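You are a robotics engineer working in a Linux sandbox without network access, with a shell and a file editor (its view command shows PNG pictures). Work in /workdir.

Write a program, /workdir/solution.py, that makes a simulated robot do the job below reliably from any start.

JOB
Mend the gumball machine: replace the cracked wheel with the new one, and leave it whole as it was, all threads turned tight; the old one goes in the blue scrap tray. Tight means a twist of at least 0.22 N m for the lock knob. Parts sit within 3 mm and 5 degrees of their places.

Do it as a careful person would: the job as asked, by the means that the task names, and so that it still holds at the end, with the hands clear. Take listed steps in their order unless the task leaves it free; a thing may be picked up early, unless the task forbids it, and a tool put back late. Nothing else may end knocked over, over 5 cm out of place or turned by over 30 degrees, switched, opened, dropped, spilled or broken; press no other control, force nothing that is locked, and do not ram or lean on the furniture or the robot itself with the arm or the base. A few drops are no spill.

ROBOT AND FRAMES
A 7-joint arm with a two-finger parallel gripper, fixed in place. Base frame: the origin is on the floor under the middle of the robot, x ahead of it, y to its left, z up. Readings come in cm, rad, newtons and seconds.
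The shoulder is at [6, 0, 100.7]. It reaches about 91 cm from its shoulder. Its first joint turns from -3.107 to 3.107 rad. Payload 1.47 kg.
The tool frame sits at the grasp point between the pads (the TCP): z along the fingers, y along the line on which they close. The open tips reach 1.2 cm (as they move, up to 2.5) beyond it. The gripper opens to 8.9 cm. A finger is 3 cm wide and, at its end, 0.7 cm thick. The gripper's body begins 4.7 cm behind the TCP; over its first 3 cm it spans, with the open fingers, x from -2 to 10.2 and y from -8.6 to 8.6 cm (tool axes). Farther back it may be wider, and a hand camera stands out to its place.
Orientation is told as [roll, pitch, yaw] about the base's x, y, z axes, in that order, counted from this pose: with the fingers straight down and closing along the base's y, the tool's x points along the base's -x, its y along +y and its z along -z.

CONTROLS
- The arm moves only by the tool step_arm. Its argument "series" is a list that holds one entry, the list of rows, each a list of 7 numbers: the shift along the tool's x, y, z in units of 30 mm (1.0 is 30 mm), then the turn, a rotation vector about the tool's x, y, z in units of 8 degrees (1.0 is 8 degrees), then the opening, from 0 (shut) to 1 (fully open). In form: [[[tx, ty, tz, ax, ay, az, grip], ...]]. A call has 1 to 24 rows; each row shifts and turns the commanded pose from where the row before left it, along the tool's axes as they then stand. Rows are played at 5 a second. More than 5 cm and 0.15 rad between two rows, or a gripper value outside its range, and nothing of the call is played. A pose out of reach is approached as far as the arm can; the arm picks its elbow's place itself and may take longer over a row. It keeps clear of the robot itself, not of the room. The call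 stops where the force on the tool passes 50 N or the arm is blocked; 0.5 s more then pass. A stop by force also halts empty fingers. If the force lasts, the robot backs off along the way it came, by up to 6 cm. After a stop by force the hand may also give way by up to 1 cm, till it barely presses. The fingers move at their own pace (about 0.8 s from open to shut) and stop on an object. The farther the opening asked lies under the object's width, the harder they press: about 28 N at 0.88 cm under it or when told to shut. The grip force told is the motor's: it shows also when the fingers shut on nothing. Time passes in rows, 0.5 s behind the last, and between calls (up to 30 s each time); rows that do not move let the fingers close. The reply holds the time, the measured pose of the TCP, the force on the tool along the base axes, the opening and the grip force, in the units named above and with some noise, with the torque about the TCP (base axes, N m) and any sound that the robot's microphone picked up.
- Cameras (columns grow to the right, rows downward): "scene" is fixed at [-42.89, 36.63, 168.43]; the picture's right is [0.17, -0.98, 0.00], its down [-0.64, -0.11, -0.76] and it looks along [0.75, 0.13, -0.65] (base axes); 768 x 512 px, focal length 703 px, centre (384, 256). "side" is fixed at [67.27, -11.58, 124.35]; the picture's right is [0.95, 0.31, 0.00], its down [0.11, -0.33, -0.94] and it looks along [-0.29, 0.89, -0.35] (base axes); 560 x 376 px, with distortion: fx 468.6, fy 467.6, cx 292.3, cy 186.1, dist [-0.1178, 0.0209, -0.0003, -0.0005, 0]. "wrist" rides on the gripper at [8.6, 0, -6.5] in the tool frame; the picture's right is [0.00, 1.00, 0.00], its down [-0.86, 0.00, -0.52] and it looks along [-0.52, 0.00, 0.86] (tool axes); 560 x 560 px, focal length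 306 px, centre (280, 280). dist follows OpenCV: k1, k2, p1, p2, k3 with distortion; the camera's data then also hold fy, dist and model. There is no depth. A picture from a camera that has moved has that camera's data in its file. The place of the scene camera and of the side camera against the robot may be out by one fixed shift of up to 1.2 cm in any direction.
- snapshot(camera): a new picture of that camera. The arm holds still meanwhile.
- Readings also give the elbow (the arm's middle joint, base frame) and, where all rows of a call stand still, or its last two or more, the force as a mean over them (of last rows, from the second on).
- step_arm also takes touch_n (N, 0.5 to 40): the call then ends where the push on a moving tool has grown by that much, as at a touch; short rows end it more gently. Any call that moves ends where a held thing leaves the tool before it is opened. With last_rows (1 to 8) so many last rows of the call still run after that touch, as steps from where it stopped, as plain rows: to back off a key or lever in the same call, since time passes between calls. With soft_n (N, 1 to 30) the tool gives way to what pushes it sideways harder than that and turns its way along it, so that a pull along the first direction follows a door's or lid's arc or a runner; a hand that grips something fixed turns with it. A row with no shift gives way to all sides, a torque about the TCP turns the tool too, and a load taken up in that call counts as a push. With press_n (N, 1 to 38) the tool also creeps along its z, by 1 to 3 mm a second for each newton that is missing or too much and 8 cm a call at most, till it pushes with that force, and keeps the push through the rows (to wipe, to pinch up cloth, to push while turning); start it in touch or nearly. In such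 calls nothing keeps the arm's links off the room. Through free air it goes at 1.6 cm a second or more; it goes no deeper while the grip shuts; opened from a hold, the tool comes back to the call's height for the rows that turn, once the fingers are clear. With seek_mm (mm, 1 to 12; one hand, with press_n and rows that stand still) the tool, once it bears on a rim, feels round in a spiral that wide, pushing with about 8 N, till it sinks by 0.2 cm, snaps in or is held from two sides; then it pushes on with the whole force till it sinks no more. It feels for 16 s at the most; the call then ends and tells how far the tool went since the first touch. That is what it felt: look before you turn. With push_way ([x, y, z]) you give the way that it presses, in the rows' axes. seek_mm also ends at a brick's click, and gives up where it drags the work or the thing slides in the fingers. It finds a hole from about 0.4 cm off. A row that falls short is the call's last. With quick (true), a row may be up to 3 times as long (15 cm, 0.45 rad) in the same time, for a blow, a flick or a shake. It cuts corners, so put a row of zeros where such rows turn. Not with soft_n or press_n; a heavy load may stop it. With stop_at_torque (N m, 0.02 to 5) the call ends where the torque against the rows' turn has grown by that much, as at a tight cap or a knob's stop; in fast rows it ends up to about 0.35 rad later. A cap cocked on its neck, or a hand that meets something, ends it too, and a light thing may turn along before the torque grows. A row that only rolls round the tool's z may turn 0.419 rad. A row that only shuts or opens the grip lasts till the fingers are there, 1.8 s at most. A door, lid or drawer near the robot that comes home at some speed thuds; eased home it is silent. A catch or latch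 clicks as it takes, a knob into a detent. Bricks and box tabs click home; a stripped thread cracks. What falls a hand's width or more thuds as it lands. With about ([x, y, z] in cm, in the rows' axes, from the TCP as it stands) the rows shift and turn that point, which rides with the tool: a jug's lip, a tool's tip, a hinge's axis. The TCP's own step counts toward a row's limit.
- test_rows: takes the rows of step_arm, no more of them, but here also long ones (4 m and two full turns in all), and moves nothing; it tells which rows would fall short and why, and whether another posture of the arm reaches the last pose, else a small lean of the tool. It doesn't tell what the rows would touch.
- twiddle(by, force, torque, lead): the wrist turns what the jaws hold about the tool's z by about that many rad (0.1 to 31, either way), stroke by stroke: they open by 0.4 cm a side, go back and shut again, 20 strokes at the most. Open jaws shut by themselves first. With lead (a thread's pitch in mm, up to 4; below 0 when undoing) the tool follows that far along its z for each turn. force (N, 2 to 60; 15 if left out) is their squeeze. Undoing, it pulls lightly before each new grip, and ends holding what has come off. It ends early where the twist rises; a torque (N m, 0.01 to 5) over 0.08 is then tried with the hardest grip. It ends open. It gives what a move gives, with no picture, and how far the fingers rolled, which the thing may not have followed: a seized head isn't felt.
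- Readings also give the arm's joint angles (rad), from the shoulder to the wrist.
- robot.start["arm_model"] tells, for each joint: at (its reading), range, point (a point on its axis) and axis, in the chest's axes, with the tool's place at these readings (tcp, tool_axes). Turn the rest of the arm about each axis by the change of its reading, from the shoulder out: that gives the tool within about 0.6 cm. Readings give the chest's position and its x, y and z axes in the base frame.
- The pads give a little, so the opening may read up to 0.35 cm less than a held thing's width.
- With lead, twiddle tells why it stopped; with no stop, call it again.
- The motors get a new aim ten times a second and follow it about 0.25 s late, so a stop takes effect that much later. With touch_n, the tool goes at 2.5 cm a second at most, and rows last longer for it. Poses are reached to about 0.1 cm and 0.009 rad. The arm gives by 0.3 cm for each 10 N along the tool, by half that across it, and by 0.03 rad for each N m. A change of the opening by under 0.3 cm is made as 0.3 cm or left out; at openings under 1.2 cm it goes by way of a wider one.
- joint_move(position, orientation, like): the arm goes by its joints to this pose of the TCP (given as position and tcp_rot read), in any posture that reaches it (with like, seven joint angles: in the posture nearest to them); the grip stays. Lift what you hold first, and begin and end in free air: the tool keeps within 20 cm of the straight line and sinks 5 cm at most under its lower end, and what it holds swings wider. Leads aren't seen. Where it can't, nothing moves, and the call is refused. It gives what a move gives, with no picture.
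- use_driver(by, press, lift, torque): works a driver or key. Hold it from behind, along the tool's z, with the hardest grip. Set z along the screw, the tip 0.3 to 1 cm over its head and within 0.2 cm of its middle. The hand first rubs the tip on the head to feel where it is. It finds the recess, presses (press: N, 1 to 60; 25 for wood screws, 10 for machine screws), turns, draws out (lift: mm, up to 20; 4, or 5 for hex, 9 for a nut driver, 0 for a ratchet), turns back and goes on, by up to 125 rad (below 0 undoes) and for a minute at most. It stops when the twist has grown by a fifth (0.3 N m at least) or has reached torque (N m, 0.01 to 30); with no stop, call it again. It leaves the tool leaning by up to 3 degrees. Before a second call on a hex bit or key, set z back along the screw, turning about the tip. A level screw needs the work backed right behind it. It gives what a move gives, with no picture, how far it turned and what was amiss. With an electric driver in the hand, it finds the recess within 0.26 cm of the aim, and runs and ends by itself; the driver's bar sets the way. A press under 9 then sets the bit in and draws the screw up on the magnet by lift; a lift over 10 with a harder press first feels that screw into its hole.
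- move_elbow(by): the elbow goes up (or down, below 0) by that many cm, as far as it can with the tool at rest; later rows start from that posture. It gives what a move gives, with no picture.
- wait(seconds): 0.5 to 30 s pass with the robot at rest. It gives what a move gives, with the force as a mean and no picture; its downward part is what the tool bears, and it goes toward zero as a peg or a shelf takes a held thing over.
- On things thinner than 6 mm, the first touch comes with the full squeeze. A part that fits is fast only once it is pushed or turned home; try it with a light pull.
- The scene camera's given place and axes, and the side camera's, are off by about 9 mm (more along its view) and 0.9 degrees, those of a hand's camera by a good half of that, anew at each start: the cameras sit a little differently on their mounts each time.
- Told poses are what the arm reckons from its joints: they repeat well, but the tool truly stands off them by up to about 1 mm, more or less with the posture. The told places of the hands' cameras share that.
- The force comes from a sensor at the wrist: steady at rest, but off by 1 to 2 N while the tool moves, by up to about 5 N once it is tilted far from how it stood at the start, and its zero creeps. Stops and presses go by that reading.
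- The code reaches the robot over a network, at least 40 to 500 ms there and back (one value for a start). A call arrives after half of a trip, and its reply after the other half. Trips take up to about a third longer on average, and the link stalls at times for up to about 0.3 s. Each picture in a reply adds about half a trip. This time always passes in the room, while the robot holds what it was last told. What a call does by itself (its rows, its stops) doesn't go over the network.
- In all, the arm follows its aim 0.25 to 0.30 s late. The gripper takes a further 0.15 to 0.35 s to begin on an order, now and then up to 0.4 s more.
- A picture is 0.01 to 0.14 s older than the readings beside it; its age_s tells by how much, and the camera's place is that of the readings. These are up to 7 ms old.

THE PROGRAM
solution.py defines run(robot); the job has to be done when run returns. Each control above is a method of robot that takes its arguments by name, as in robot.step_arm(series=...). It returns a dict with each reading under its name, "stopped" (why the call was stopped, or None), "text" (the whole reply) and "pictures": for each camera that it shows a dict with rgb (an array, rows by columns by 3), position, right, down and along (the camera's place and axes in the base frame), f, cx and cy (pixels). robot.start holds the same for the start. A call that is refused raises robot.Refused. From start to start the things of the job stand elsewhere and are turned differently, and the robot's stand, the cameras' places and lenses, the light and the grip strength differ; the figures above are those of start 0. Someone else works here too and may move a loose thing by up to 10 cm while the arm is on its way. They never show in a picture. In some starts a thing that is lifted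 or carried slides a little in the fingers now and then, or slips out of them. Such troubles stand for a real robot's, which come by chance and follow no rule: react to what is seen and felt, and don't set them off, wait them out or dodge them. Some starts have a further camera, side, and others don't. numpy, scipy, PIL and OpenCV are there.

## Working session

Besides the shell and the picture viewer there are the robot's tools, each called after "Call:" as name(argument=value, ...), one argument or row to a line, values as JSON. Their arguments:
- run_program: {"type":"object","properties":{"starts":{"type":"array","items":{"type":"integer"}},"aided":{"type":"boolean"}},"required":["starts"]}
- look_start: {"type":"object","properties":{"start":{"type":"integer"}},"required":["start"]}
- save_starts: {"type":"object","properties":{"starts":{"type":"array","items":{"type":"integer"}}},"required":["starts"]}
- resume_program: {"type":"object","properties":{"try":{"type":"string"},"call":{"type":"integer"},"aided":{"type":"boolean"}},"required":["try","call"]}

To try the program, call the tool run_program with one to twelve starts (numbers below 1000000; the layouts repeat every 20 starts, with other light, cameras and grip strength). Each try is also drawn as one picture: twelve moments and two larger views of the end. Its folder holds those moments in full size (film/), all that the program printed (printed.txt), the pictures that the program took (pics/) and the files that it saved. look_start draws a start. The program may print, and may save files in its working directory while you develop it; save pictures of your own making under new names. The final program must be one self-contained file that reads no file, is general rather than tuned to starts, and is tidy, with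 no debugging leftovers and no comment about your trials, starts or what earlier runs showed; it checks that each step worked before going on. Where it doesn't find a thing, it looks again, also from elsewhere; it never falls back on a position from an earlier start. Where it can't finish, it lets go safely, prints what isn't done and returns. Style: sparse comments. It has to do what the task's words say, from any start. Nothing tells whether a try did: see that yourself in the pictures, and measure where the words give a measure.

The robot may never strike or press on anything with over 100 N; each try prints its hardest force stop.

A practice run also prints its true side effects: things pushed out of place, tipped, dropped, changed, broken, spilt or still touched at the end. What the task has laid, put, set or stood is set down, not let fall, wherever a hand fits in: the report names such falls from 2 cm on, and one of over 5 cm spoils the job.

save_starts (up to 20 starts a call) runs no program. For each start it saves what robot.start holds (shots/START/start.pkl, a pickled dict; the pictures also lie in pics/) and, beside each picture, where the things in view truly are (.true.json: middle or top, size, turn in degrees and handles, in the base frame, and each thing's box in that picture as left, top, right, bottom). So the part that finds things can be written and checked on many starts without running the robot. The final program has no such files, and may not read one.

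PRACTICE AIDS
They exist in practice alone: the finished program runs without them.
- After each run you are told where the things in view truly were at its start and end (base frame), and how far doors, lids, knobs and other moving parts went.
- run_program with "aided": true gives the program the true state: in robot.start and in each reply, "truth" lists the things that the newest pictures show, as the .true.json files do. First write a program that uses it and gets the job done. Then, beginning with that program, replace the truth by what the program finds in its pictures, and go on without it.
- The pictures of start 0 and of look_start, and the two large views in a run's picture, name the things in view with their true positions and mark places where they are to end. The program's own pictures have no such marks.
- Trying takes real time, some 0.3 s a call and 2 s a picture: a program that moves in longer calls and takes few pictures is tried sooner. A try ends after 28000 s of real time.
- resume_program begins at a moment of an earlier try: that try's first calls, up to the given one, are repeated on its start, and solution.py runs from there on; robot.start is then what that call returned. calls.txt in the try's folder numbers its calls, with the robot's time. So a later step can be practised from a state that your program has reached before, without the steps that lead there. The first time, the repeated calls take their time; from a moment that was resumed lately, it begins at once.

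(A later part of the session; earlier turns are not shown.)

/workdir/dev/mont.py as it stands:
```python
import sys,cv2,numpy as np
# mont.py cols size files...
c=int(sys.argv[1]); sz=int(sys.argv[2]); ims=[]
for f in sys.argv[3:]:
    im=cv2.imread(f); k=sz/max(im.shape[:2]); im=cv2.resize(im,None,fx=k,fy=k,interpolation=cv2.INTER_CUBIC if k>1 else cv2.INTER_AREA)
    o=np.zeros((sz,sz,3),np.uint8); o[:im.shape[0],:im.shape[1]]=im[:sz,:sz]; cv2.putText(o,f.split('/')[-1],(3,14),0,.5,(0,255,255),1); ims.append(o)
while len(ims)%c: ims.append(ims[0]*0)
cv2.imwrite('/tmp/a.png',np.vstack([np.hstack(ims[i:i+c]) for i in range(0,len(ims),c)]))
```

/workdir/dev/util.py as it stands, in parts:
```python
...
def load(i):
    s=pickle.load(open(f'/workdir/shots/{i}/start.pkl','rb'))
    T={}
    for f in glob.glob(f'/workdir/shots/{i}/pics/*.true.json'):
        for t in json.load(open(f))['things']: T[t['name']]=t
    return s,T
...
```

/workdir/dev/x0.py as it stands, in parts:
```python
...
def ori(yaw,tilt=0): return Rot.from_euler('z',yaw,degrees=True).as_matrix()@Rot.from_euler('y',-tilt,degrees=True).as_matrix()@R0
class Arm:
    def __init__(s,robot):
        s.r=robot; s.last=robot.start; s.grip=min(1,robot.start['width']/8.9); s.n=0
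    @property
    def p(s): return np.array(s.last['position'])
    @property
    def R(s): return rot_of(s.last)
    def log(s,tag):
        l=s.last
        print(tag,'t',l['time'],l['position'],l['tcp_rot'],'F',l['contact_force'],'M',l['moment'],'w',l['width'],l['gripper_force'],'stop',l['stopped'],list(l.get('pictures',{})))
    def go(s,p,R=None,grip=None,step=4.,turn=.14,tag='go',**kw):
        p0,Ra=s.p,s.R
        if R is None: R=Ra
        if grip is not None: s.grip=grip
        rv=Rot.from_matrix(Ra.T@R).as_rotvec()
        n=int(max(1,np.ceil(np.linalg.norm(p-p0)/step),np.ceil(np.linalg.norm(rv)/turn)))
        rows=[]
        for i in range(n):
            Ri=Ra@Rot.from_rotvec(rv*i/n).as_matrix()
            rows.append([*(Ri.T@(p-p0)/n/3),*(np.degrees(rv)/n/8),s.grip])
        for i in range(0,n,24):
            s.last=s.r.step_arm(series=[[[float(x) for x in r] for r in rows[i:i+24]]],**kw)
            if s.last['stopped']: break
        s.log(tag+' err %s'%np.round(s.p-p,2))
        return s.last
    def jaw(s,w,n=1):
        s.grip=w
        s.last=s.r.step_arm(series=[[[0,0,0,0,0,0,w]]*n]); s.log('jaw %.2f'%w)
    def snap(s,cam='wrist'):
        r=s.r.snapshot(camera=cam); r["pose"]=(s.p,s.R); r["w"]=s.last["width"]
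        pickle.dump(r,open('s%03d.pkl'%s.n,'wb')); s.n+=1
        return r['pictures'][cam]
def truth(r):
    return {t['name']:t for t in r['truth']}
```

View /tmp/a.png

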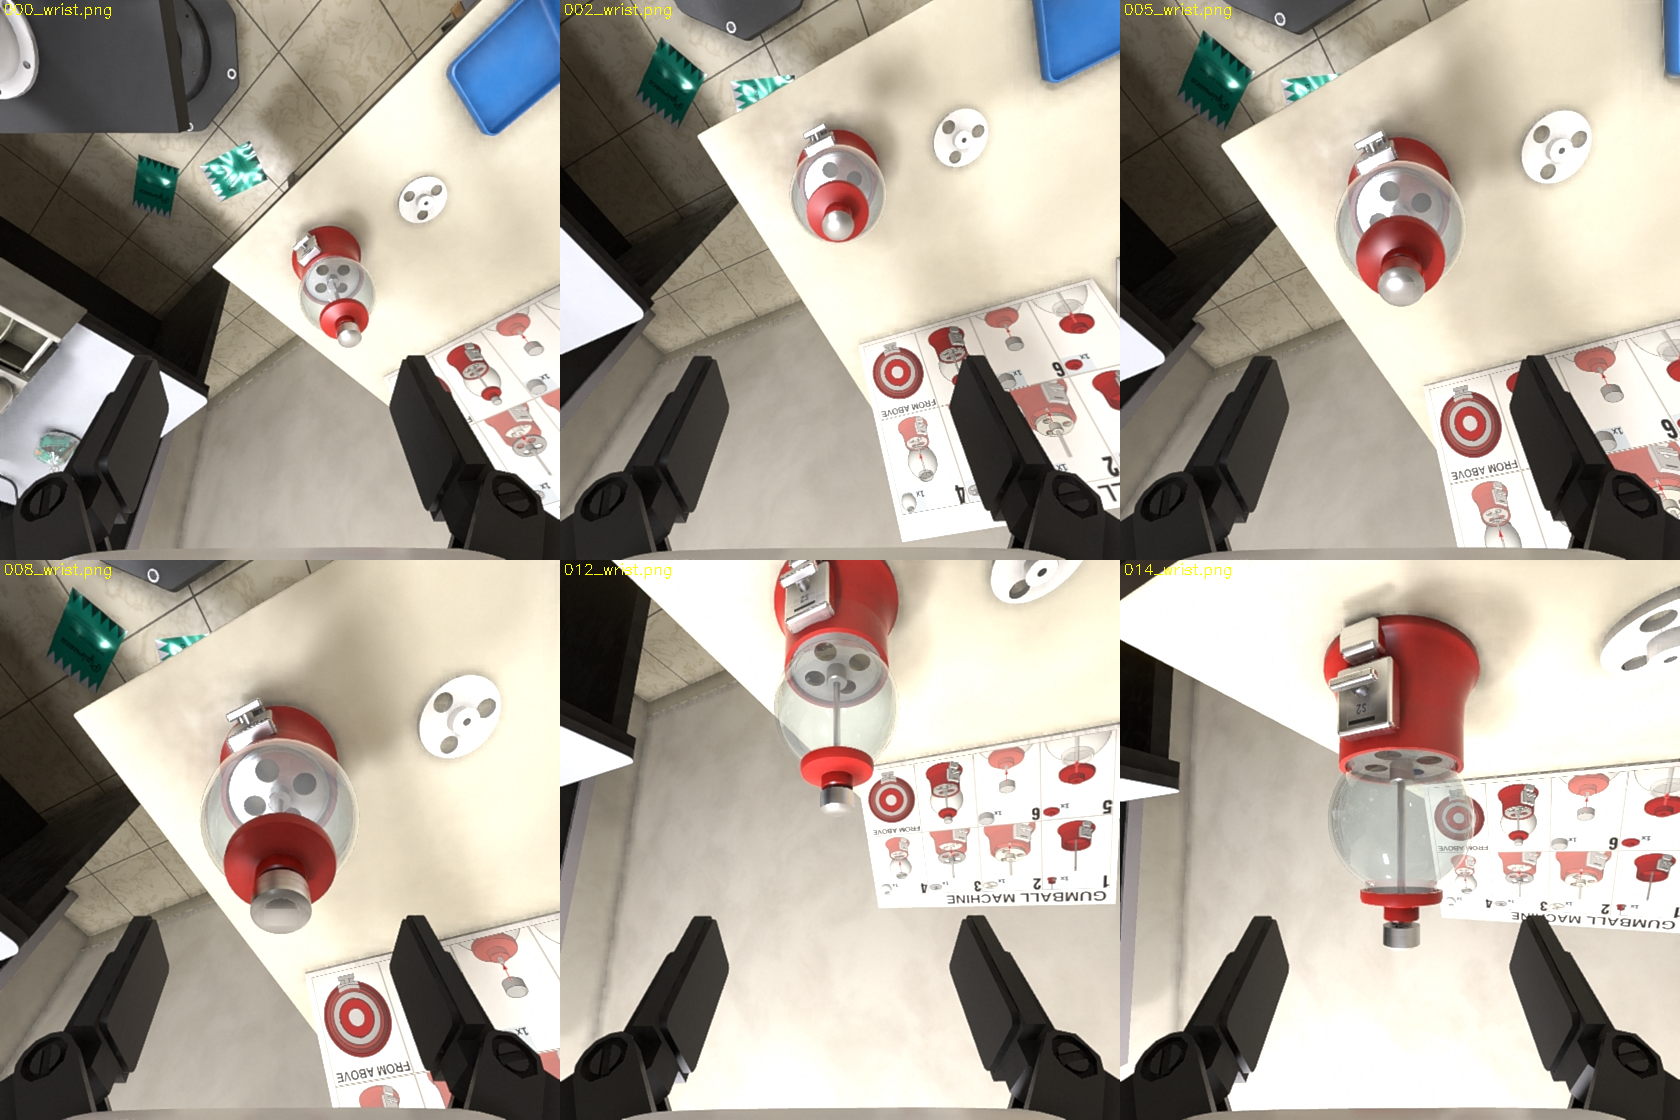

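```bash
cd /workdir; cat > dev/vis.py <<'E'
import numpy as np,cv2,pickle
def proj(c,P):
    P=np.asarray(P,float)-c['position']; z=P@np.array(c['along'])
    return np.stack([P@np.array(c['right'])/z*c['f']+c['cx'],P@np.array(c['down'])/z*c['f']+c['cy']],-1)
def ray(c,uv):
    uv=np.asarray(uv,float)
    return np.array(c['along'])+((uv[...,0:1]-c['cx'])*np.array(c['right'])+(uv[...,1:2]-c['cy'])*np.array(c['down']))/c['f']
def pic(run,n):
    r=pickle.load(open(f'/workdir/runs/{run}/s{n:03d}.pkl','rb')); c=list(r['pictures'].values())[0]; c['pose']=r['pose']; c['w']=r.get('w'); return c
def profile(c,m,z0,z1,half,k=50):
    d=np.array(m[:2])-c['position'][:2]; d/=np.linalg.norm(d); t=np.array([d[1],-d[0]])
    Z,S=np.meshgrid(np.arange(z1,z0,-1/k),np.arange(-half,half,1/k),indexing='ij')
    uv=proj(c,np.dstack([m[0]+S*t[0],m[1]+S*t[1],Z])).astype('f')
    im=cv2.remap(c['rgb'],uv[...,0],uv[...,1],cv2.INTER_CUBIC)
    for z in range(int(z0)+1,int(z1)+1):
        y=int((z1-z)*k); cv2.line(im,(0,y),(14,y),(0,0,255),1); cv2.putText(im,str(z),(16,y+4),0,.4,(0,0,255))
        for s in range(-int(half),int(half)+1): cv2.circle(im,(int((s+half)*k),y),1,(0,200,0),-1)
    return im
def save(*ims,f='/tmp/a.png'):
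    h=max(i.shape[0] for i in ims)
    cv2.imwrite(f,np.hstack([np.pad(i,((0,h-i.shape[0]),(0,0),(0,0))) for i in ims])[...,::-1])
E
python3 -c "
import sys; sys.path.insert(0,'dev')
from vis import *
r='003_start6'
a=profile(pic(r,4),(35.3,43.1),73,96,7,42); b=profile(pic(r,5),(35.3,43.1),73,96,7,42)
print(pic(r,4)['position'],pic(r,5)['position'])
save(a,b)
"; python3 dev/mont.py 3 560 runs/003_start6/pics/{022_wrist,025_wrist,029_wrist,037_wrist,039_wrist,040_side}.png; cp /tmp/a.png /tmp/b.png;  python3 -c "
import sys; sys.path.insert(0,'dev')
from vis import *
r='003_start6'
a=profile(pic(r,4),(35.3,43.1),73,96,7,42); b=profile(pic(r,5),(35.3,43.1),73,96,7,42)
save(a,b)
"
```

```text
[14.94 35.72 88.59] [14.93 35.68 82.66]
```

View /tmp/a.png

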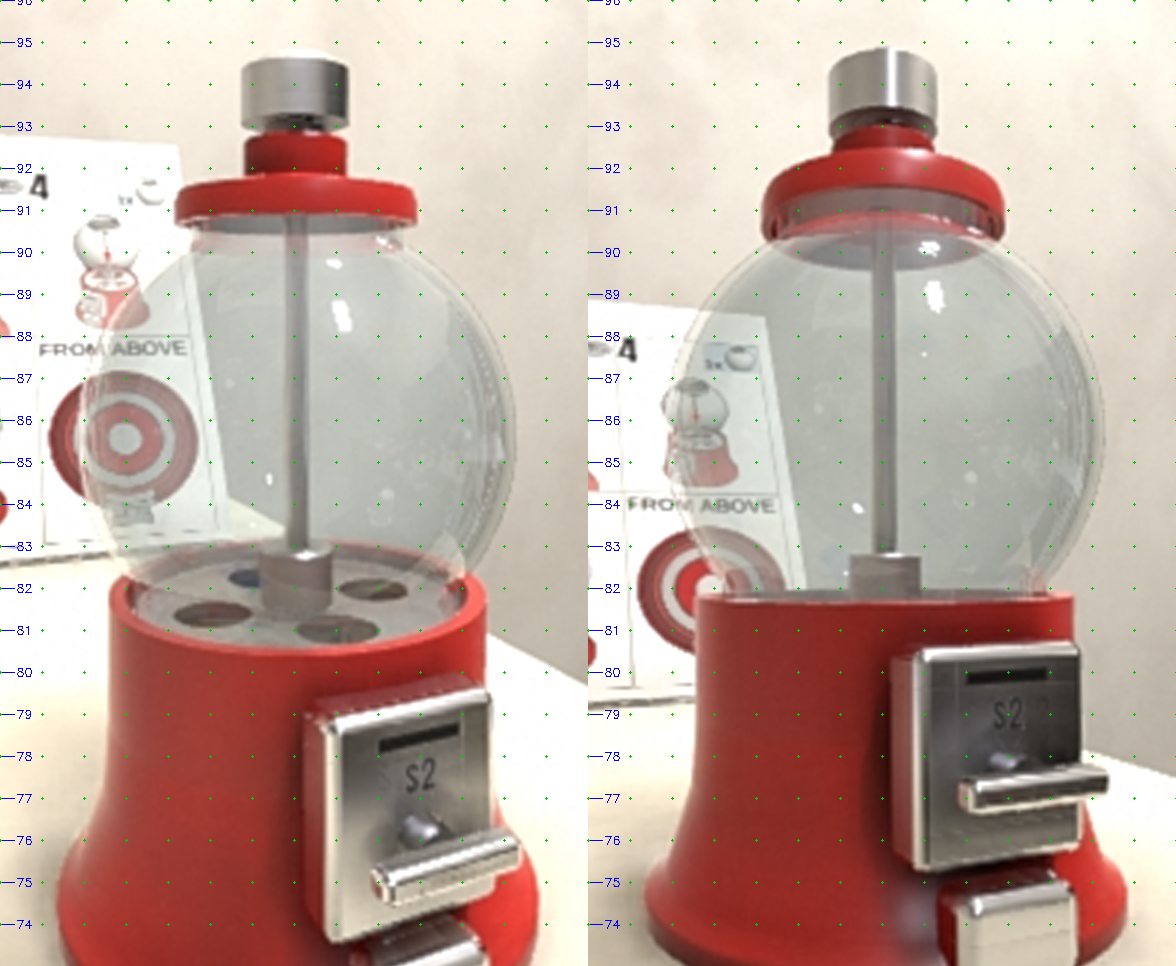

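View /tmp/b.png

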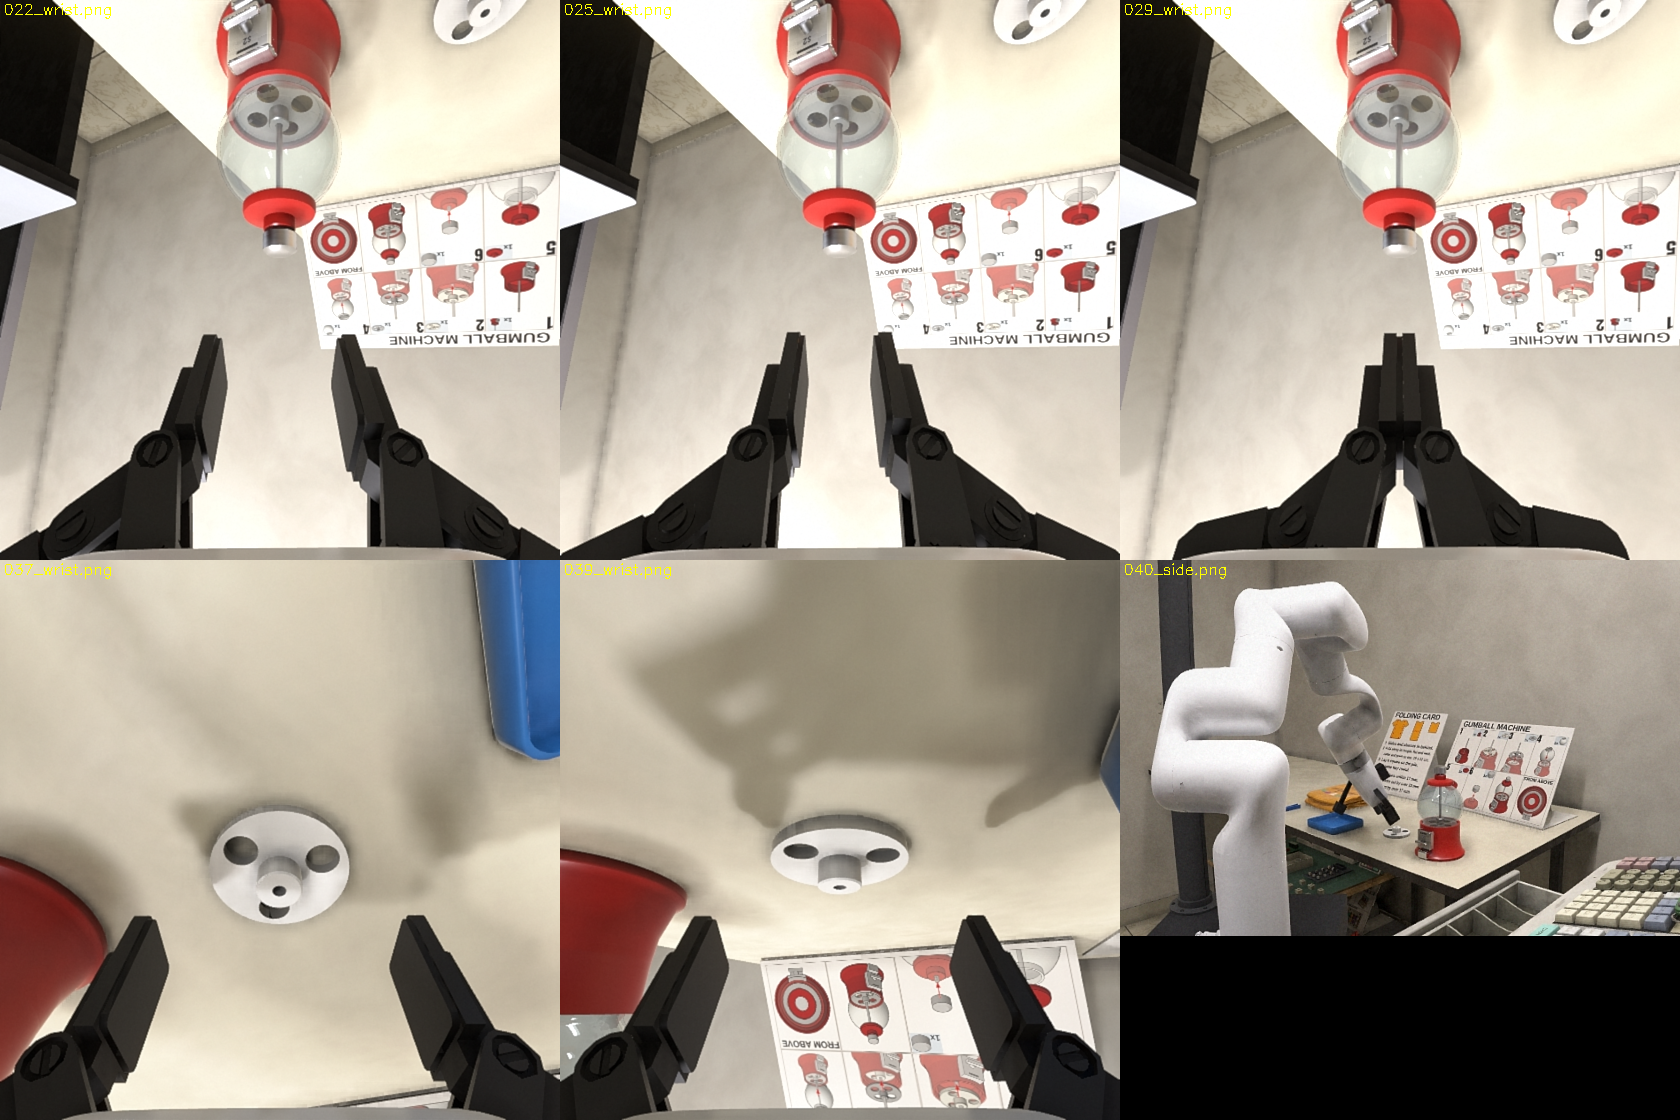

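```bash
cd /workdir; cat > dev/e2.py <<'E'
U=np.array([1,1,0])/2**.5; V=np.array([-1,1,0])/2**.5; Z=np.array([0,0,1.])
def run(robot):
    a=Arm(robot)
    T=truth(robot.start); m=np.array(T['lock knob']['centre']); m[2]=0
    def at(z,u=0,v=0): return m+u*U+v*V+z*Z
    def tr(n):
        a.snap(); 
        r=pickle.load(open('s%03d.pkl'%(a.n-1),'rb')); print('   ',{k:(t['centre'],t['yaw'],t['tilt']) for k,t in truth(r).items() if k in n})
    Y=ori(0)
    a.go(at(105),Y); a.go(at(105,15,20),Y)
    for w,t in ((1,0),(.57,0),(.23,0),(.23,30),(.23,-30)):
        a.go(at(78.5,15,20),ori(0,t),grip=w); a.jaw(w)
        a.go(at(74,15,20),ori(0,t),step=.2,touch_n=3,tag='TOUCH %s %s'%(w,t))
        a.last=robot.wait(seconds=.5); a.log('w')
        a.go(at(80,15,20),ori(0,t))
    a.go(at(100,15,20),Y,grip=.5); a.go(at(100),Y); a.go(at(95.3),Y); a.go(at(95.3),Y)
    tr(['lock knob','machine body'])
    a.jaw(.2); tr(['lock knob','machine body'])
    for i in range(3):
        a.last=robot.twiddle(by=-12,force=30,lead=-1.0); print(a.last['text'])
        tr(['lock knob','machine body'])
        if a.last['width']<2.8: break
E
cat dev/x0.py dev/e2.py > solution.py
```

```text
(no output)
```

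Call:
run_program(
  starts=[6],
  aided=true,
)

```text
start 6: the program ran to its end; ended at 255 s after 41 calls; force stops 0; side effects: none; picture: runs/004_start6/film.png
truly, at the start (base frame, cm): new wheel middle [25.4, 56.8, 75.0], turned -77.0 degrees; baffle plate middle [35.3, 43.1, 81.5], turned -45.0 degrees; clear globe middle [35.3, 43.1, 85.9], turned -45.0 degrees; globe lid middle [35.3, 43.1, 91.3], turned -45.0 degrees; lock knob middle [35.3, 43.1, 93.4], turned -45.0 degrees; cracked wheel middle [35.3, 43.1, 79.6], turned -45.0 degrees; blue scrap tray top [8.7, 63.5, 74.4], turned -44.0 degrees; machine body middle [35.0, 42.8, 83.7], turned -45.0 degrees
truly, at the end (base frame, cm): new wheel middle [25.4, 56.8, 75.0], turned -77.0 degrees; baffle plate middle [35.3, 43.1, 81.5], turned -45.0 degrees; clear globe middle [35.3, 43.1, 85.9], turned -45.0 degrees; globe lid middle [35.3, 43.1, 91.3], turned -45.0 degrees; lock knob middle [35.3, 43.1, 94.0], turned -149.0 degrees; cracked wheel middle [35.3, 43.1, 79.6], turned -45.0 degrees; blue scrap tray top [8.7, 63.5, 74.4], turned -44.0 degrees; machine body middle [35.0, 42.8, 83.7], turned -45.0 degrees; blue scrap tray middle [8.7, 63.5, 75.1], turned -44.0 degrees; gumball machine leaflet middle [57.6, 79.9, 87.3], turned -49.0 degrees
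.07 0.0 stop None []
go err [ -0.4   -1.38 -18.83] t 57.3 [31.36, 66.47, 81.17] [0.014, 0.154, 0.002] F [-0.4, 0.4, 0.0] M [-0.03, -0.06, -0.01] w 4.49 0.0 stop None []
go err [-0.07 -0.01  0.  ] t 60.2 [35.23, 43.09, 100.0] [-0.003, 0.0, 0.001] F [0.0, 0.0, 0.1] M [0.0, 0.02, -0.01] w 4.49 0.1 stop None []
go err [ 0.    0.01 -0.03] t 61.4 [35.3, 43.11, 95.27] [0.0, -0.002, 0.002] F [-0.2, 0.0, 0.2] M [-0.01, -0.03, 0.0] w 4.49 0.1 stop None []
go err [ 0.02 -0.01  0.07] t 62.4 [35.32, 43.09, 95.37] [0.0, -0.004, -0.009] F [-0.1, -0.2, 0.2] M [0.03, -0.01, 0.0] w 4.49 0.0 stop None []
    {'lock knob': ([35.3, 43.1, 93.4], -45.0, 0), 'machine body': ([35.0, 42.8, 83.7], -45.0, 0)}
jaw 0.20 t 64.5 [35.32, 43.14, 95.36] [0.001, -0.004, -0.007] F [0.0, 1.6, 0.3] M [0.04, -0.04, 0.0] w 2.69 21.2 stop None []
    {'lock knob': ([35.3, 43.1, 93.4], -45.0, 0), 'machine body': ([35.0, 42.8, 83.7], -45.0, 0)}
time: 125.7
position: [35.39, 43.12, 95.53]
tcp_rot: [-0.005, -0.004, -0.572]
contact_force: [-0.1, -0.1, 0.1]
mean force: [-0.17, -0.14, -0.08]
moment: [0.02, 0.0, 0.0]
width: 4.12
gripper_force: 0.0
joint angles: [0.557, 0.206, 0.454, 1.843, -0.103, 1.121, -1.524]
elbow: [13.8, 7.6, 128.39]
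chest position: [-0.01, 0.0, 100.71]
chest axes: [[1.0, 0.0, 0.0], [0.0, 1.0, 0.0], [0.0, 0.0, 1.0]]
fingers rolled: -12.008
strokes: 5
    {'lock knob': ([35.3, 43.1, 93.6], -77.0, 0), 'machine body': ([35.0, 42.8, 83.7], -45.0, 0)}
time: 188.4
position: [35.35, 43.14, 95.79]
tcp_rot: [0.002, -0.019, -1.143]
contact_force: [-0.1, -0.1, 0.1]
mean force: [-0.26, -0.01, 0.06]
moment: [0.01, 0.0, 0.0]
width: 4.12
gripper_force: 0.2
joint angles: [0.518, 0.211, 0.503, 1.834, -0.131, 1.134, -0.93]
elbow: [14.01, 7.49, 128.4]
chest position: [-0.01, 0.0, 100.71]
chest axes: [[1.0, 0.0, 0.0], [0.0, 1.0, 0.0], [0.0, 0.0, 1.0]]
fingers rolled: -12.008
strokes: 5
    {'lock knob': ([35.3, 43.1, 93.8], -111.0, 0), 'machine body': ([35.0, 42.8, 83.7], -45.0, 0)}
time: 254.6
position: [35.33, 43.21, 95.93]
tcp_rot: [0.019, -0.016, -1.784]
contact_force: [-0.3, -0.1, 0.4]
mean force: [-0.44, -0.13, 0.27]
moment: [0.02, -0.02, 0.0]
width: 4.12
gripper_force: 0.1
joint angles: [0.524, 0.211, 0.503, 1.831, -0.136, 1.138, -0.283]
elbow: [14.01, 7.49, 128.4]
chest position: [-0.01, 0.0, 100.71]
chest axes: [[1.0, 0.0, 0.0], [0.0, 1.0, 0.0], [0.0, 0.0, 1.0]]
fingers rolled: -12.008
strokes: 6
    {'lock knob': ([35.3, 43.1, 94.0], -149.0, 0), 'machine body': ([35.0, 42.8, 83.7], -45.0, 0)}
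```

```bash
cd /workdir; head -32 runs/004_start6/printed.txt | cut -c1-190; tail -8 runs/004_start6/calls.txt | cut -c1-150
```

```text
go err [-0.09 -0.03  0.1 ] t 2.5 [35.21, 43.07, 105.1] [0.0, 0.0, 0.002] F [-0.3, 0.1, 0.0] M [-0.01, -0.04, 0.0] w 8.88 0.1 stop None []
go err [ 1.3  -8.02 -0.07] t 5.1 [33.06, 59.83, 104.93] [0.0, 0.0, 0.0] F [-0.3, -0.1, 0.4] M [0.01, -0.03, -0.01] w 8.88 0.0 stop None []
go err [-0.07 -0.05  0.07] t 7.8 [31.69, 67.8, 78.57] [0.003, -0.002, 0.0] F [-0.4, 0.5, 0.0] M [-0.07, -0.05, -0.01] w 8.88 0.0 stop None []
jaw 1.00 t 9.0 [31.69, 67.77, 78.52] [0.002, -0.002, 0.0] F [-0.4, 0.3, 0.1] M [-0.05, -0.06, 0.0] w 8.88 0.0 stop None []
TOUCH 1 0 err [-0.06 -0.1   1.21] t 13.6 [31.7, 67.75, 75.21] [0.0, 0.0, 0.0] F [-0.3, 0.0, 0.9] M [-0.06, -0.03, 0.0] w 8.88 0.1 stop stopped in row 19: the force on the tool changed by as 
w t 14.9 [31.7, 67.77, 75.21] [0.0, 0.0, 0.0] F [-0.4, -0.1, 0.2] M [-0.01, -0.04, 0.0] w 8.88 0.2 stop None []
go err [-0.06 -0.08 -0.02] t 16.3 [31.7, 67.77, 79.98] [0.005, -0.002, 0.0] F [-0.3, -0.1, 0.3] M [0.01, -0.03, -0.01] w 8.88 0.1 stop None []
go err [-0.1  -0.14  0.73] t 18.6 [31.66, 67.71, 79.23] [0.0, 0.002, 0.002] F [-0.5, 0.1, 0.4] M [-0.02, -0.07, 0.0] w 5.08 0.1 stop None []
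jaw 0.57 t 19.7 [31.67, 67.7, 79.23] [0.0, 0.002, 0.002] F [-0.2, 0.0, 0.1] M [0.0, -0.03, 0.0] w 5.08 0.0 stop None []
TOUCH 0.57 0 err [-0.14 -0.08  2.27] t 24.2 [31.62, 67.77, 76.27] [0.0, 0.002, 0.002] F [-0.4, -0.3, 0.9] M [0.0, -0.03, -0.01] w 5.08 0.1 stop stopped in row 18: the force on the tool chang
w t 25.5 [31.62, 67.77, 76.27] [0.0, 0.002, 0.002] F [-0.5, 0.1, 0.5] M [-0.03, -0.05, -0.01] w 5.08 0.1 stop None []
go err [ 0.01 -0.06  0.15] t 26.7 [31.77, 67.79, 80.15] [0.007, -0.004, 0.002] F [-0.6, 0.1, 0.7] M [-0.02, -0.08, 0.0] w 5.08 0.0 stop None []
go err [-0.   -0.09  1.53] t 28.3 [31.76, 67.76, 80.03] [0.005, -0.003, 0.002] F [-0.3, -0.1, 0.2] M [0.01, -0.03, 0.0] w 2.07 0.2 stop None []
jaw 0.23 t 29.3 [31.76, 67.76, 80.03] [0.005, -0.003, 0.002] F [-0.1, -0.2, 0.1] M [0.02, -0.01, 0.0] w 2.07 0.1 stop None []
TOUCH 0.23 0 err [-0.05 -0.11  2.55] t 34.3 [31.71, 67.74, 76.55] [0.005, -0.003, 0.002] F [-0.3, -0.6, 1.0] M [0.01, -0.02, 0.01] w 2.07 0.1 stop stopped in row 21: the force on the tool ch
w t 35.6 [31.72, 67.76, 76.55] [0.005, -0.003, 0.002] F [-0.7, 0.0, 0.4] M [-0.02, -0.08, 0.0] w 2.07 0.1 stop None []
go err [-0.09 -0.21 -0.29] t 36.6 [31.67, 67.64, 79.71] [-0.002, 0.002, 0.002] F [-0.2, -0.5, -1.3] M [0.06, -0.01, 0.0] w 2.07 0.0 stop None []
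go err [0.09 0.22 0.28] t 38.7 [31.85, 68.07, 78.78] [-0.002, -0.525, -0.005] F [-0.1, -0.8, 0.0] M [0.05, 0.04, 0.09] w 2.07 0.0 stop None []
jaw 0.23 t 39.8 [31.84, 68.09, 78.79] [-0.001, -0.523, -0.005] F [-0.1, -0.8, 0.1] M [0.05, 0.05, 0.09] w 2.07 0.2 stop None []
TOUCH 0.23 30 err [0.09 0.13 2.92] t 43.0 [31.85, 67.98, 76.92] [-0.001, -0.523, -0.005] F [0.0, -1.1, 0.5] M [0.06, 0.04, 0.1] w 2.07 0.0 stop stopped in row 12: the force on the tool chang
w t 44.3 [31.85, 67.99, 76.92] [-0.001, -0.523, -0.005] F [-0.5, -1.1, 0.2] M [0.06, 0.0, 0.1] w 2.07 0.1 stop None []
go err [-0.08  0.01  0.02] t 45.5 [31.68, 67.86, 80.02] [-0.002, -0.523, 0.003] F [0.0, -0.9, 0.3] M [0.06, 0.07, 0.1] w 2.07 0.0 stop None []
go err [-0.03 -0.12  0.67] t 47.3 [31.73, 67.73, 79.17] [0.002, 0.002, 0.002] F [-0.4, -0.3, 0.0] M [0.03, -0.05, 0.0] w 2.07 0.2 stop None []
jaw 0.23 t 48.3 [31.75, 67.7, 79.19] [0.002, 0.0, 0.002] F [-0.4, -0.2, -0.1] M [0.03, -0.06, 0.0] w 2.07 0.1 stop None []
TOUCH 0.23 -30 err [-0.36 -1.44  3.4 ] t 53.6 [31.4, 66.41, 77.4] [0.016, 0.177, 0.004] F [-0.5, 0.3, 0.2] M [-0.03, -0.1, 0.0] w 2.07 0.1 stop None []
w t 54.9 [31.39, 66.4, 77.36] [0.014, 0.177, 0.004] F [-0.4, 0.4, 0.0] M [-0.04, -0.07, -0.01] w 2.07 0.1 stop None []
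go err [-0.35 -1.44 -2.64] t 56.0 [31.41, 66.41, 77.36] [0.019, 0.185, 0.003] F [-0.5, 0.5, 0.4] M [-0.05, -0.1, 0.0] w 2.07 0.0 stop None []
go err [ -0.4   -1.38 -18.83] t 57.3 [31.36, 66.47, 81.17] [0.014, 0.154, 0.002] F [-0.4, 0.4, 0.0] M [-0.03, -0.06, -0.01] w 4.49 0.0 stop None []
go err [-0.07 -0.01  0.  ] t 60.2 [35.23, 43.09, 100.0] [-0.003, 0.0, 0.001] F [0.0, 0.0, 0.1] M [0.0, 0.02, -0.01] w 4.49 0.1 stop None []
go err [ 0.    0.01 -0.03] t 61.4 [35.3, 43.11, 95.27] [0.0, -0.002, 0.002] F [-0.2, 0.0, 0.2] M [-0.01, -0.03, 0.0] w 4.49 0.1 stop None []
go err [ 0.02 -0.01  0.07] t 62.4 [35.32, 43.09, 95.37] [0.0, -0.004, -0.009] F [-0.1, -0.2, 0.2] M [0.03, -0.01, 0.0] w 4.49 0.0 stop None []
    {'lock knob': ([35.3, 43.1, 93.4], -45.0, 0), 'machine body': ([35.0, 42.8, 83.7], -45.0, 0)}
34 64.5 s step_arm
35 64.8 s snapshot
36 125.7 s twiddle
37 126.0 s snapshot
38 188.4 s twiddle
39 188.7 s snapshot
40 254.6 s twiddle
41 254.9 s snapshot
```

```bash
cd /workdir; cat > dev/e3.py <<'E'
U=np.array([1,1,0])/2**.5; V=np.array([-1,1,0])/2**.5; Z=np.array([0,0,1.])
def run(robot):
    a=Arm(robot)
    m=np.array([35.3,43.1,0])
    def at(z,u=0,v=0): return m+u*U+v*V+z*Z
    def tr(n):
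        a.snap(); 
        r=pickle.load(open('s%03d.pkl'%(a.n-1),'rb')); print('   ',{k:(t['centre'],t['yaw'],t['tilt']) for k,t in truth(r).items() if k in n})
    for i in range(4):
        a.last=robot.twiddle(by=-6,force=30,lead=-1.0); a.log('tw'); print(a.last['text'].split('1.0]]')[-1])
        tr(['lock knob','machine body'])
        if a.last['width']<2.8: break
    a.grip=.2
    a.go(a.p+3*Z); tr(['lock knob','machine body'])
    a.go(at(100),ori(0)); tr(['lock knob'])
    print('NOISE')
    for d in [(0,0,0),(.02,0,0),(.02,0,0),(.02,0,0),(.05,0,0),(.05,0,0),(-.05,0,0),(-.05,0,0),(.1,0,0),(.1,0,0),(0,.1,0),(0,.1,0),(0,0,.1),(0,0,.1),(1,0,0),(-1,0,0),(1,0,0),(-1,0,0),(3,0,0),(-3,0,0),(3,0,0),(-3,0,0)]:
        p=a.p; R=a.R
        a.last=robot.step_arm(series=[[[d[0]/3,d[1]/3,d[2]/3,0,0,0,.2]]]); p1=a.p
        a.last=robot.wait(seconds=.5)
        print(d,np.round(R.T@(p1-p)-d,2),np.round(R.T@(a.p-p)-d,2),a.last['position'],a.last['tcp_rot'])
E
cat dev/x0.py dev/e3.py > solution.py
```

```text
(no output)
```

Call:
resume_program(
  try="004_start6",
  call=40,
  aided=true,
)

```text
start 6: the program ran to its end; ended at 488 s after 56 calls; force stops 0; side effects: none; picture: runs/005_start6/film.png
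truly, at the start (base frame, cm): new wheel middle [25.4, 56.8, 75.0], turned -77.0 degrees; baffle plate middle [35.3, 43.1, 81.5], turned -45.0 degrees; clear globe middle [35.3, 43.1, 85.9], turned -45.0 degrees; globe lid middle [35.3, 43.1, 91.3], turned -45.0 degrees; lock knob middle [35.3, 43.1, 93.4], turned -45.0 degrees; cracked wheel middle [35.3, 43.1, 79.6], turned -45.0 degrees; blue scrap tray top [8.7, 63.5, 74.4], turned -44.0 degrees; machine body middle [35.0, 42.8, 83.7], turned -45.0 degrees
truly, at the end (base frame, cm): new wheel middle [25.4, 56.8, 75.0], turned -77.0 degrees; baffle plate middle [35.3, 43.1, 81.5], turned -45.0 degrees; clear globe middle [35.3, 43.1, 85.9], turned -45.0 degrees; globe lid middle [35.3, 43.1, 91.3], turned -45.0 degrees; lock knob middle [35.3, 43.1, 94.0], turned -122.0 degrees; cracked wheel middle [35.3, 43.1, 79.6], turned -45.0 degrees; blue scrap tray top [8.7, 63.5, 74.4], turned -44.0 degrees; machine body middle [35.0, 42.7, 83.7], turned -45.0 degrees; blue scrap tray middle [8.7, 63.5, 75.1], turned -44.0 degrees
0], -122.0, 0), 'machine body': ([35.0, 42.7, 83.7], -45.0, 0)}
go err [-0.03  0.03  0.06] t 431.9 [35.38, 43.22, 99.28] [-0.005, -0.014, 0.178] F [-0.7, 0.1, 0.0] M [-0.01, -0.08, 0.0] w 1.79 0.0 stop None []
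    {'lock knob': ([35.3, 43.1, 94.0], -122.0, 0), 'machine body': ([35.0, 42.7, 83.7], -45.0, 0)}
go err [ 0.03 -0.05 -0.05] t 433.6 [35.33, 43.05, 99.95] [0.002, 0.0, -0.002] F [-0.6, -0.1, -0.1] M [0.03, -0.06, -0.01] w 1.79 0.0 stop None []
    {'lock knob': ([35.3, 43.1, 94.0], -122.0, 0)}
NOISE
(0, 0, 0) [-0.01 -0.    0.01] [-0.01 -0.    0.01] [35.34, 43.05, 99.94] [0.002, 0.0, 0.0]
(0.02, 0, 0) [-0.02  0.    0.  ] [-0.02  0.    0.  ] [35.34, 43.05, 99.94] [0.002, 0.0, 0.0]
(0.02, 0, 0) [-0.02  0.    0.  ] [-0.02  0.    0.  ] [35.34, 43.05, 99.94] [0.002, 0.0, 0.0]
(0.02, 0, 0) [-0.02  0.   -0.01] [-0.02  0.    0.  ] [35.34, 43.05, 99.94] [0.002, 0.0, 0.0]
(0.05, 0, 0) [ 0.07  0.07 -0.01] [ 0.06  0.07 -0.01] [35.23, 43.12, 99.95] [0.002, 0.0, 0.0]
(0.05, 0, 0) [-0.03 -0.12 -0.  ] [-0.03 -0.12 -0.  ] [35.21, 43.0, 99.95] [0.002, 0.0, 0.0]
(-0.05, 0, 0) [0.05 0.   0.  ] [0.05 0.   0.  ] [35.21, 43.0, 99.95] [0.002, 0.0, 0.0]
(-0.05, 0, 0) [0.   0.12 0.  ] [ 0.01  0.12 -0.01] [35.25, 43.12, 99.96] [0.002, 0.0, 0.0]
(0.1, 0, 0) [-0.06 -0.12 -0.01] [-0.06 -0.12 -0.01] [35.21, 43.0, 99.97] [0.002, 0.0, 0.0]
(0.1, 0, 0) [0.   0.11 0.01] [-0.01  0.11  0.01] [35.12, 43.11, 99.96] [0.002, 0.0, 0.0]
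(0, 0.1, 0) [ 0.1  -0.07  0.02] [ 0.08 -0.08  0.02] [35.04, 43.13, 99.94] [0.002, 0.0, 0.0]
(0, 0.1, 0) [-0.06 -0.04 -0.02] [-0.06 -0.03 -0.03] [35.1, 43.2, 99.97] [0.002, 0.0, 0.0]
(0, 0, 0.1) [0.02 0.02 0.04] [0.02 0.02 0.03] [35.08, 43.22, 99.84] [0.002, 0.0, 0.0]
(0, 0, 0.1) [-0.01 -0.03 -0.  ] [-0.01 -0.03 -0.01] [35.09, 43.19, 99.75] [0.002, 0.0, 0.0]
(1, 0, 0) [-0.02  0.09  0.04] [-0.01  0.11  0.02] [34.1, 43.3, 99.73] [0.002, 0.0, 0.0]
(-1, 0, 0) [ 0.1  -0.03 -0.05] [-0.01 -0.09 -0.03] [35.11, 43.21, 99.76] [0.002, 0.0, 0.0]
(1, 0, 0) [ 0.   -0.01 -0.  ] [0.01 0.   0.  ] [34.1, 43.21, 99.76] [0.002, 0.0, 0.0]
(-1, 0, 0) [ 0.04  0.1  -0.04] [-0.02  0.03  0.01] [35.12, 43.24, 99.75] [0.002, 0.0, 0.0]
(3, 0, 0) [-0.01  0.01  0.02] [-0.01 -0.    0.02] [32.13, 43.24, 99.73] [0.002, 0.0, 0.0]
(-3, 0, 0) [ 0.15  0.07 -0.05] [ 0.13  0.06 -0.04] [35.0, 43.3, 99.77] [0.002, 0.0, 0.0]
(3, 0, 0) [ 0.04 -0.1   0.07] [ 0.02  0.04 -0.02] [31.98, 43.34, 99.79] [0.002, 0.0, 0.0]
(-3, 0, 0) [-0.05 -0.08  0.02] [-0.01 -0.06  0.01] [34.99, 43.28, 99.78] [0.002, 0.0, 0.0]
```

```bash
cd /workdir; head -22 runs/005_start6/printed.txt | cut -c1-200; ls runs/005_start6/pics | grep png | tr '\n' ' '; python3 dev/mont.py 3 500 $(ls runs/005_start6/pics/*wrist.png | tail -3)
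```

```text
tw t 280.9 [35.26, 43.15, 96.03] [-0.026, 0.009, 1.079] F [-0.6, -0.1, 0.4] M [0.01, -0.07, 0.0] w 4.12 0.0 stop None []

fingers rolled: -6.004
strokes: 3
    {'lock knob': ([35.3, 43.1, 94.0], -165.0, 0), 'machine body': ([35.0, 42.8, 83.7], -45.0, 0)}
tw t 353.8 [35.26, 43.13, 96.08] [0.023, 0.004, -2.367] F [-0.1, 0.2, -0.4] M [-0.03, 0.0, -0.01] w 4.07 0.1 stop None []

fingers rolled: -6.004
strokes: 7
    {'lock knob': ([35.3, 43.1, 94.0], -122.0, 0), 'machine body': ([35.0, 42.8, 83.7], -45.0, 0)}
tw t 388.3 [35.37, 43.2, 96.15] [-0.016, -0.014, 0.478] F [-0.5, 0.0, 0.1] M [0.0, -0.07, 0.0] w 4.07 0.1 stop None []

fingers rolled: -6.004
strokes: 4
    {'lock knob': ([35.3, 43.1, 94.0], -122.0, 0), 'machine body': ([35.0, 42.8, 83.7], -45.0, 0)}
tw t 429.8 [35.41, 43.19, 96.22] [-0.005, -0.014, 0.178] F [-0.1, 0.2, 0.0] M [-0.02, 0.0, -0.01] w 4.0 0.1 stop None []

fingers rolled: -6.004
strokes: 4
    {'lock knob': ([35.3, 43.1, 94.0], -122.0, 0), 'machine body': ([35.0, 42.7, 83.7], -45.0, 0)}
go err [-0.03  0.03  0.06] t 431.9 [35.38, 43.22, 99.28] [-0.005, -0.014, 0.178] F [-0.7, 0.1, 0.0] M [-0.01, -0.08, 0.0] w 1.79 0.0 stop None []
    {'lock knob': ([35.3, 43.1, 94.0], -122.0, 0), 'machine body': ([35.0, 42.7, 83.7], -45.0, 0)}
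057_wrist.png 060_wrist.png 063_wrist.png 066_wrist.png 068_wrist.png 070_wrist.png 
```

View /tmp/a.png

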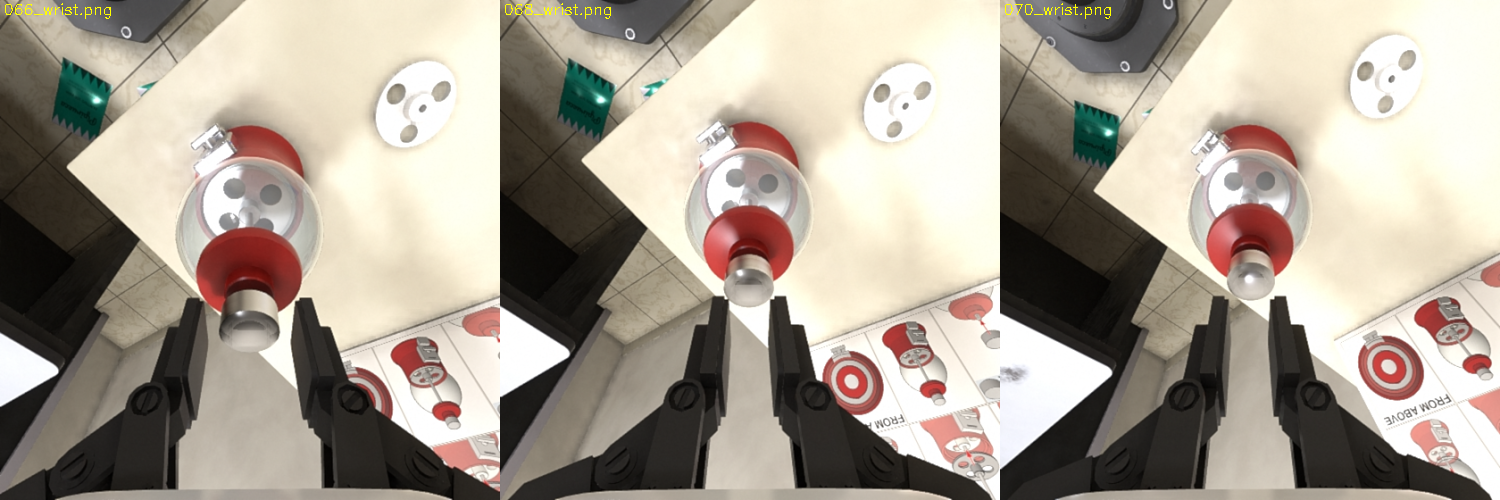

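```bash
cd /workdir; sed -n '40,52p' runs/005_start6/calls.txt | tr '\n' ';'; python3 - <<'E'
import re
s=open('dev/x0.py').read()
s=s.replace("s.r=robot; s.last=robot.start;","s.r=robot; s.last=robot.start; s.cp=s.p; s.cR=s.R;")
s=s.replace("p0,Ra=s.p,s.R\n","if s.last['stopped'] or np.linalg.norm(s.cp-s.p)>.25 or Rot.from_matrix(s.cR.T@s.R).magnitude()>.02: s.cp,s.cR=s.p,s.R\n        p0,Ra=s.cp,s.cR\n")
s=s.replace("        s.log(tag+' err","        s.cp,s.cR=np.array(p,float),R\n        if tag!='go' or s.last['stopped'] or np.linalg.norm(s.p-p)>.25: s.log(tag+' err")
s=s.replace("'stop',l['stopped'],list(l.get('pictures',{})))","(l['stopped'] or '')[:110], l.get('sound',''))")
s+='''
U=np.array([1,1,0])/2**.5; V=np.array([-1,1,0])/2**.5; Z=np.array([0,0,1.])
def tr(a,*n,cam='wrist'):
    a.snap(cam)
    r=pickle.load(open('s%03d.pkl'%(a.n-1),'rb')); print('  s%d'%(a.n-1),[(k,t['centre'],t['yaw'],t['tilt']) for k,t in truth(r).items() if any(x in k for x in n)])
'''
open('dev/x0.py','w').write(s)
E
cat > dev/e4.py <<'E'
def run(robot):
    a=Arm(robot)
    m=np.array([35.3,43.1,0])
    def at(z,u=0,v=0): return m+u*U+v*V+z*Z
    a.jaw(.2); 
    for i in range(4):
        a.go(a.cp+.2*Z,tag='up')
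    tr(a,'knob','body')
    a.go(a.cp+3*Z,tag='up',touch_n=10); tr(a,'knob','body')
    a.go(at(100),ori(0)); tr(a,'knob')
    a.go(at(100,-8,13),ori(0)); a.go(at(78,-8,13)); a.go(at(75,-8,13),step=.3,touch_n=3,tag='set'); tr(a,'knob'); a.jaw(.5); a.go(at(80,-8,13)); tr(a,'knob')
    a.go(at(100,-8,13)); a.go(at(100),ori(0)); tr(a,'lid')
    R=ori(0,30)
    def tcp(p,R,off): return p-R@np.array(off)
    a.go(at(102,-5,-5),R); tr(a,'lid')
    a.go(at(94),ori(0)); a.jaw(.15); tr(a,'lid')
    a.go(at(99),tag='lid up',step=1); tr(a,'lid','globe')
    a.go(at(99,10,10)); a.go(at(99,14,22),ori(0,0),tag='x'); a.go(at(80,14,22)); a.go(at(75,14,22),step=.3,touch_n=3,tag='set'); a.jaw(.5); a.go(at(82,14,22)); tr(a,'lid')
    a.go(at(100,10,10)); a.go(at(100),grip=.8); tr(a,'globe')
    a.go(at(92.3)); tr(a,'globe'); a.jaw(.4); tr(a,'globe')
    a.go(at(96),step=1,tag='globe up'); tr(a,'globe','baffle')
    a.go(at(106.5),step=2,tag='globe up'); tr(a,'globe','baffle');tr(a,'globe',cam='side')
    a.go(at(106.5,14,-3),tag='x');  a.go(at(88,14,-3)); a.go(at(84,14,-3),step=.3,touch_n=3,tag='set'); a.jaw(.9); a.go(at(92,14,-3)); tr(a,'globe')
    a.go(at(104,10,-3)); a.go(at(104)); tr(a,'baffle'); a.go(at(98)); tr(a,'baffle'); 
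E
cat dev/x0.py dev/e4.py > solution.py
```

```text
40 254.6 s twiddle;41 280.9 s twiddle;42 281.2 s snapshot;43 353.8 s twiddle;44 354.1 s snapshot;45 388.3 s twiddle;46 388.6 s snapshot;47 429.8 s twiddle;48 430.1 s snapshot;49 431.9 s step_arm;50 432.2 s snapshot;51 433.6 s step_arm;52 433.9 s snapshot;
```

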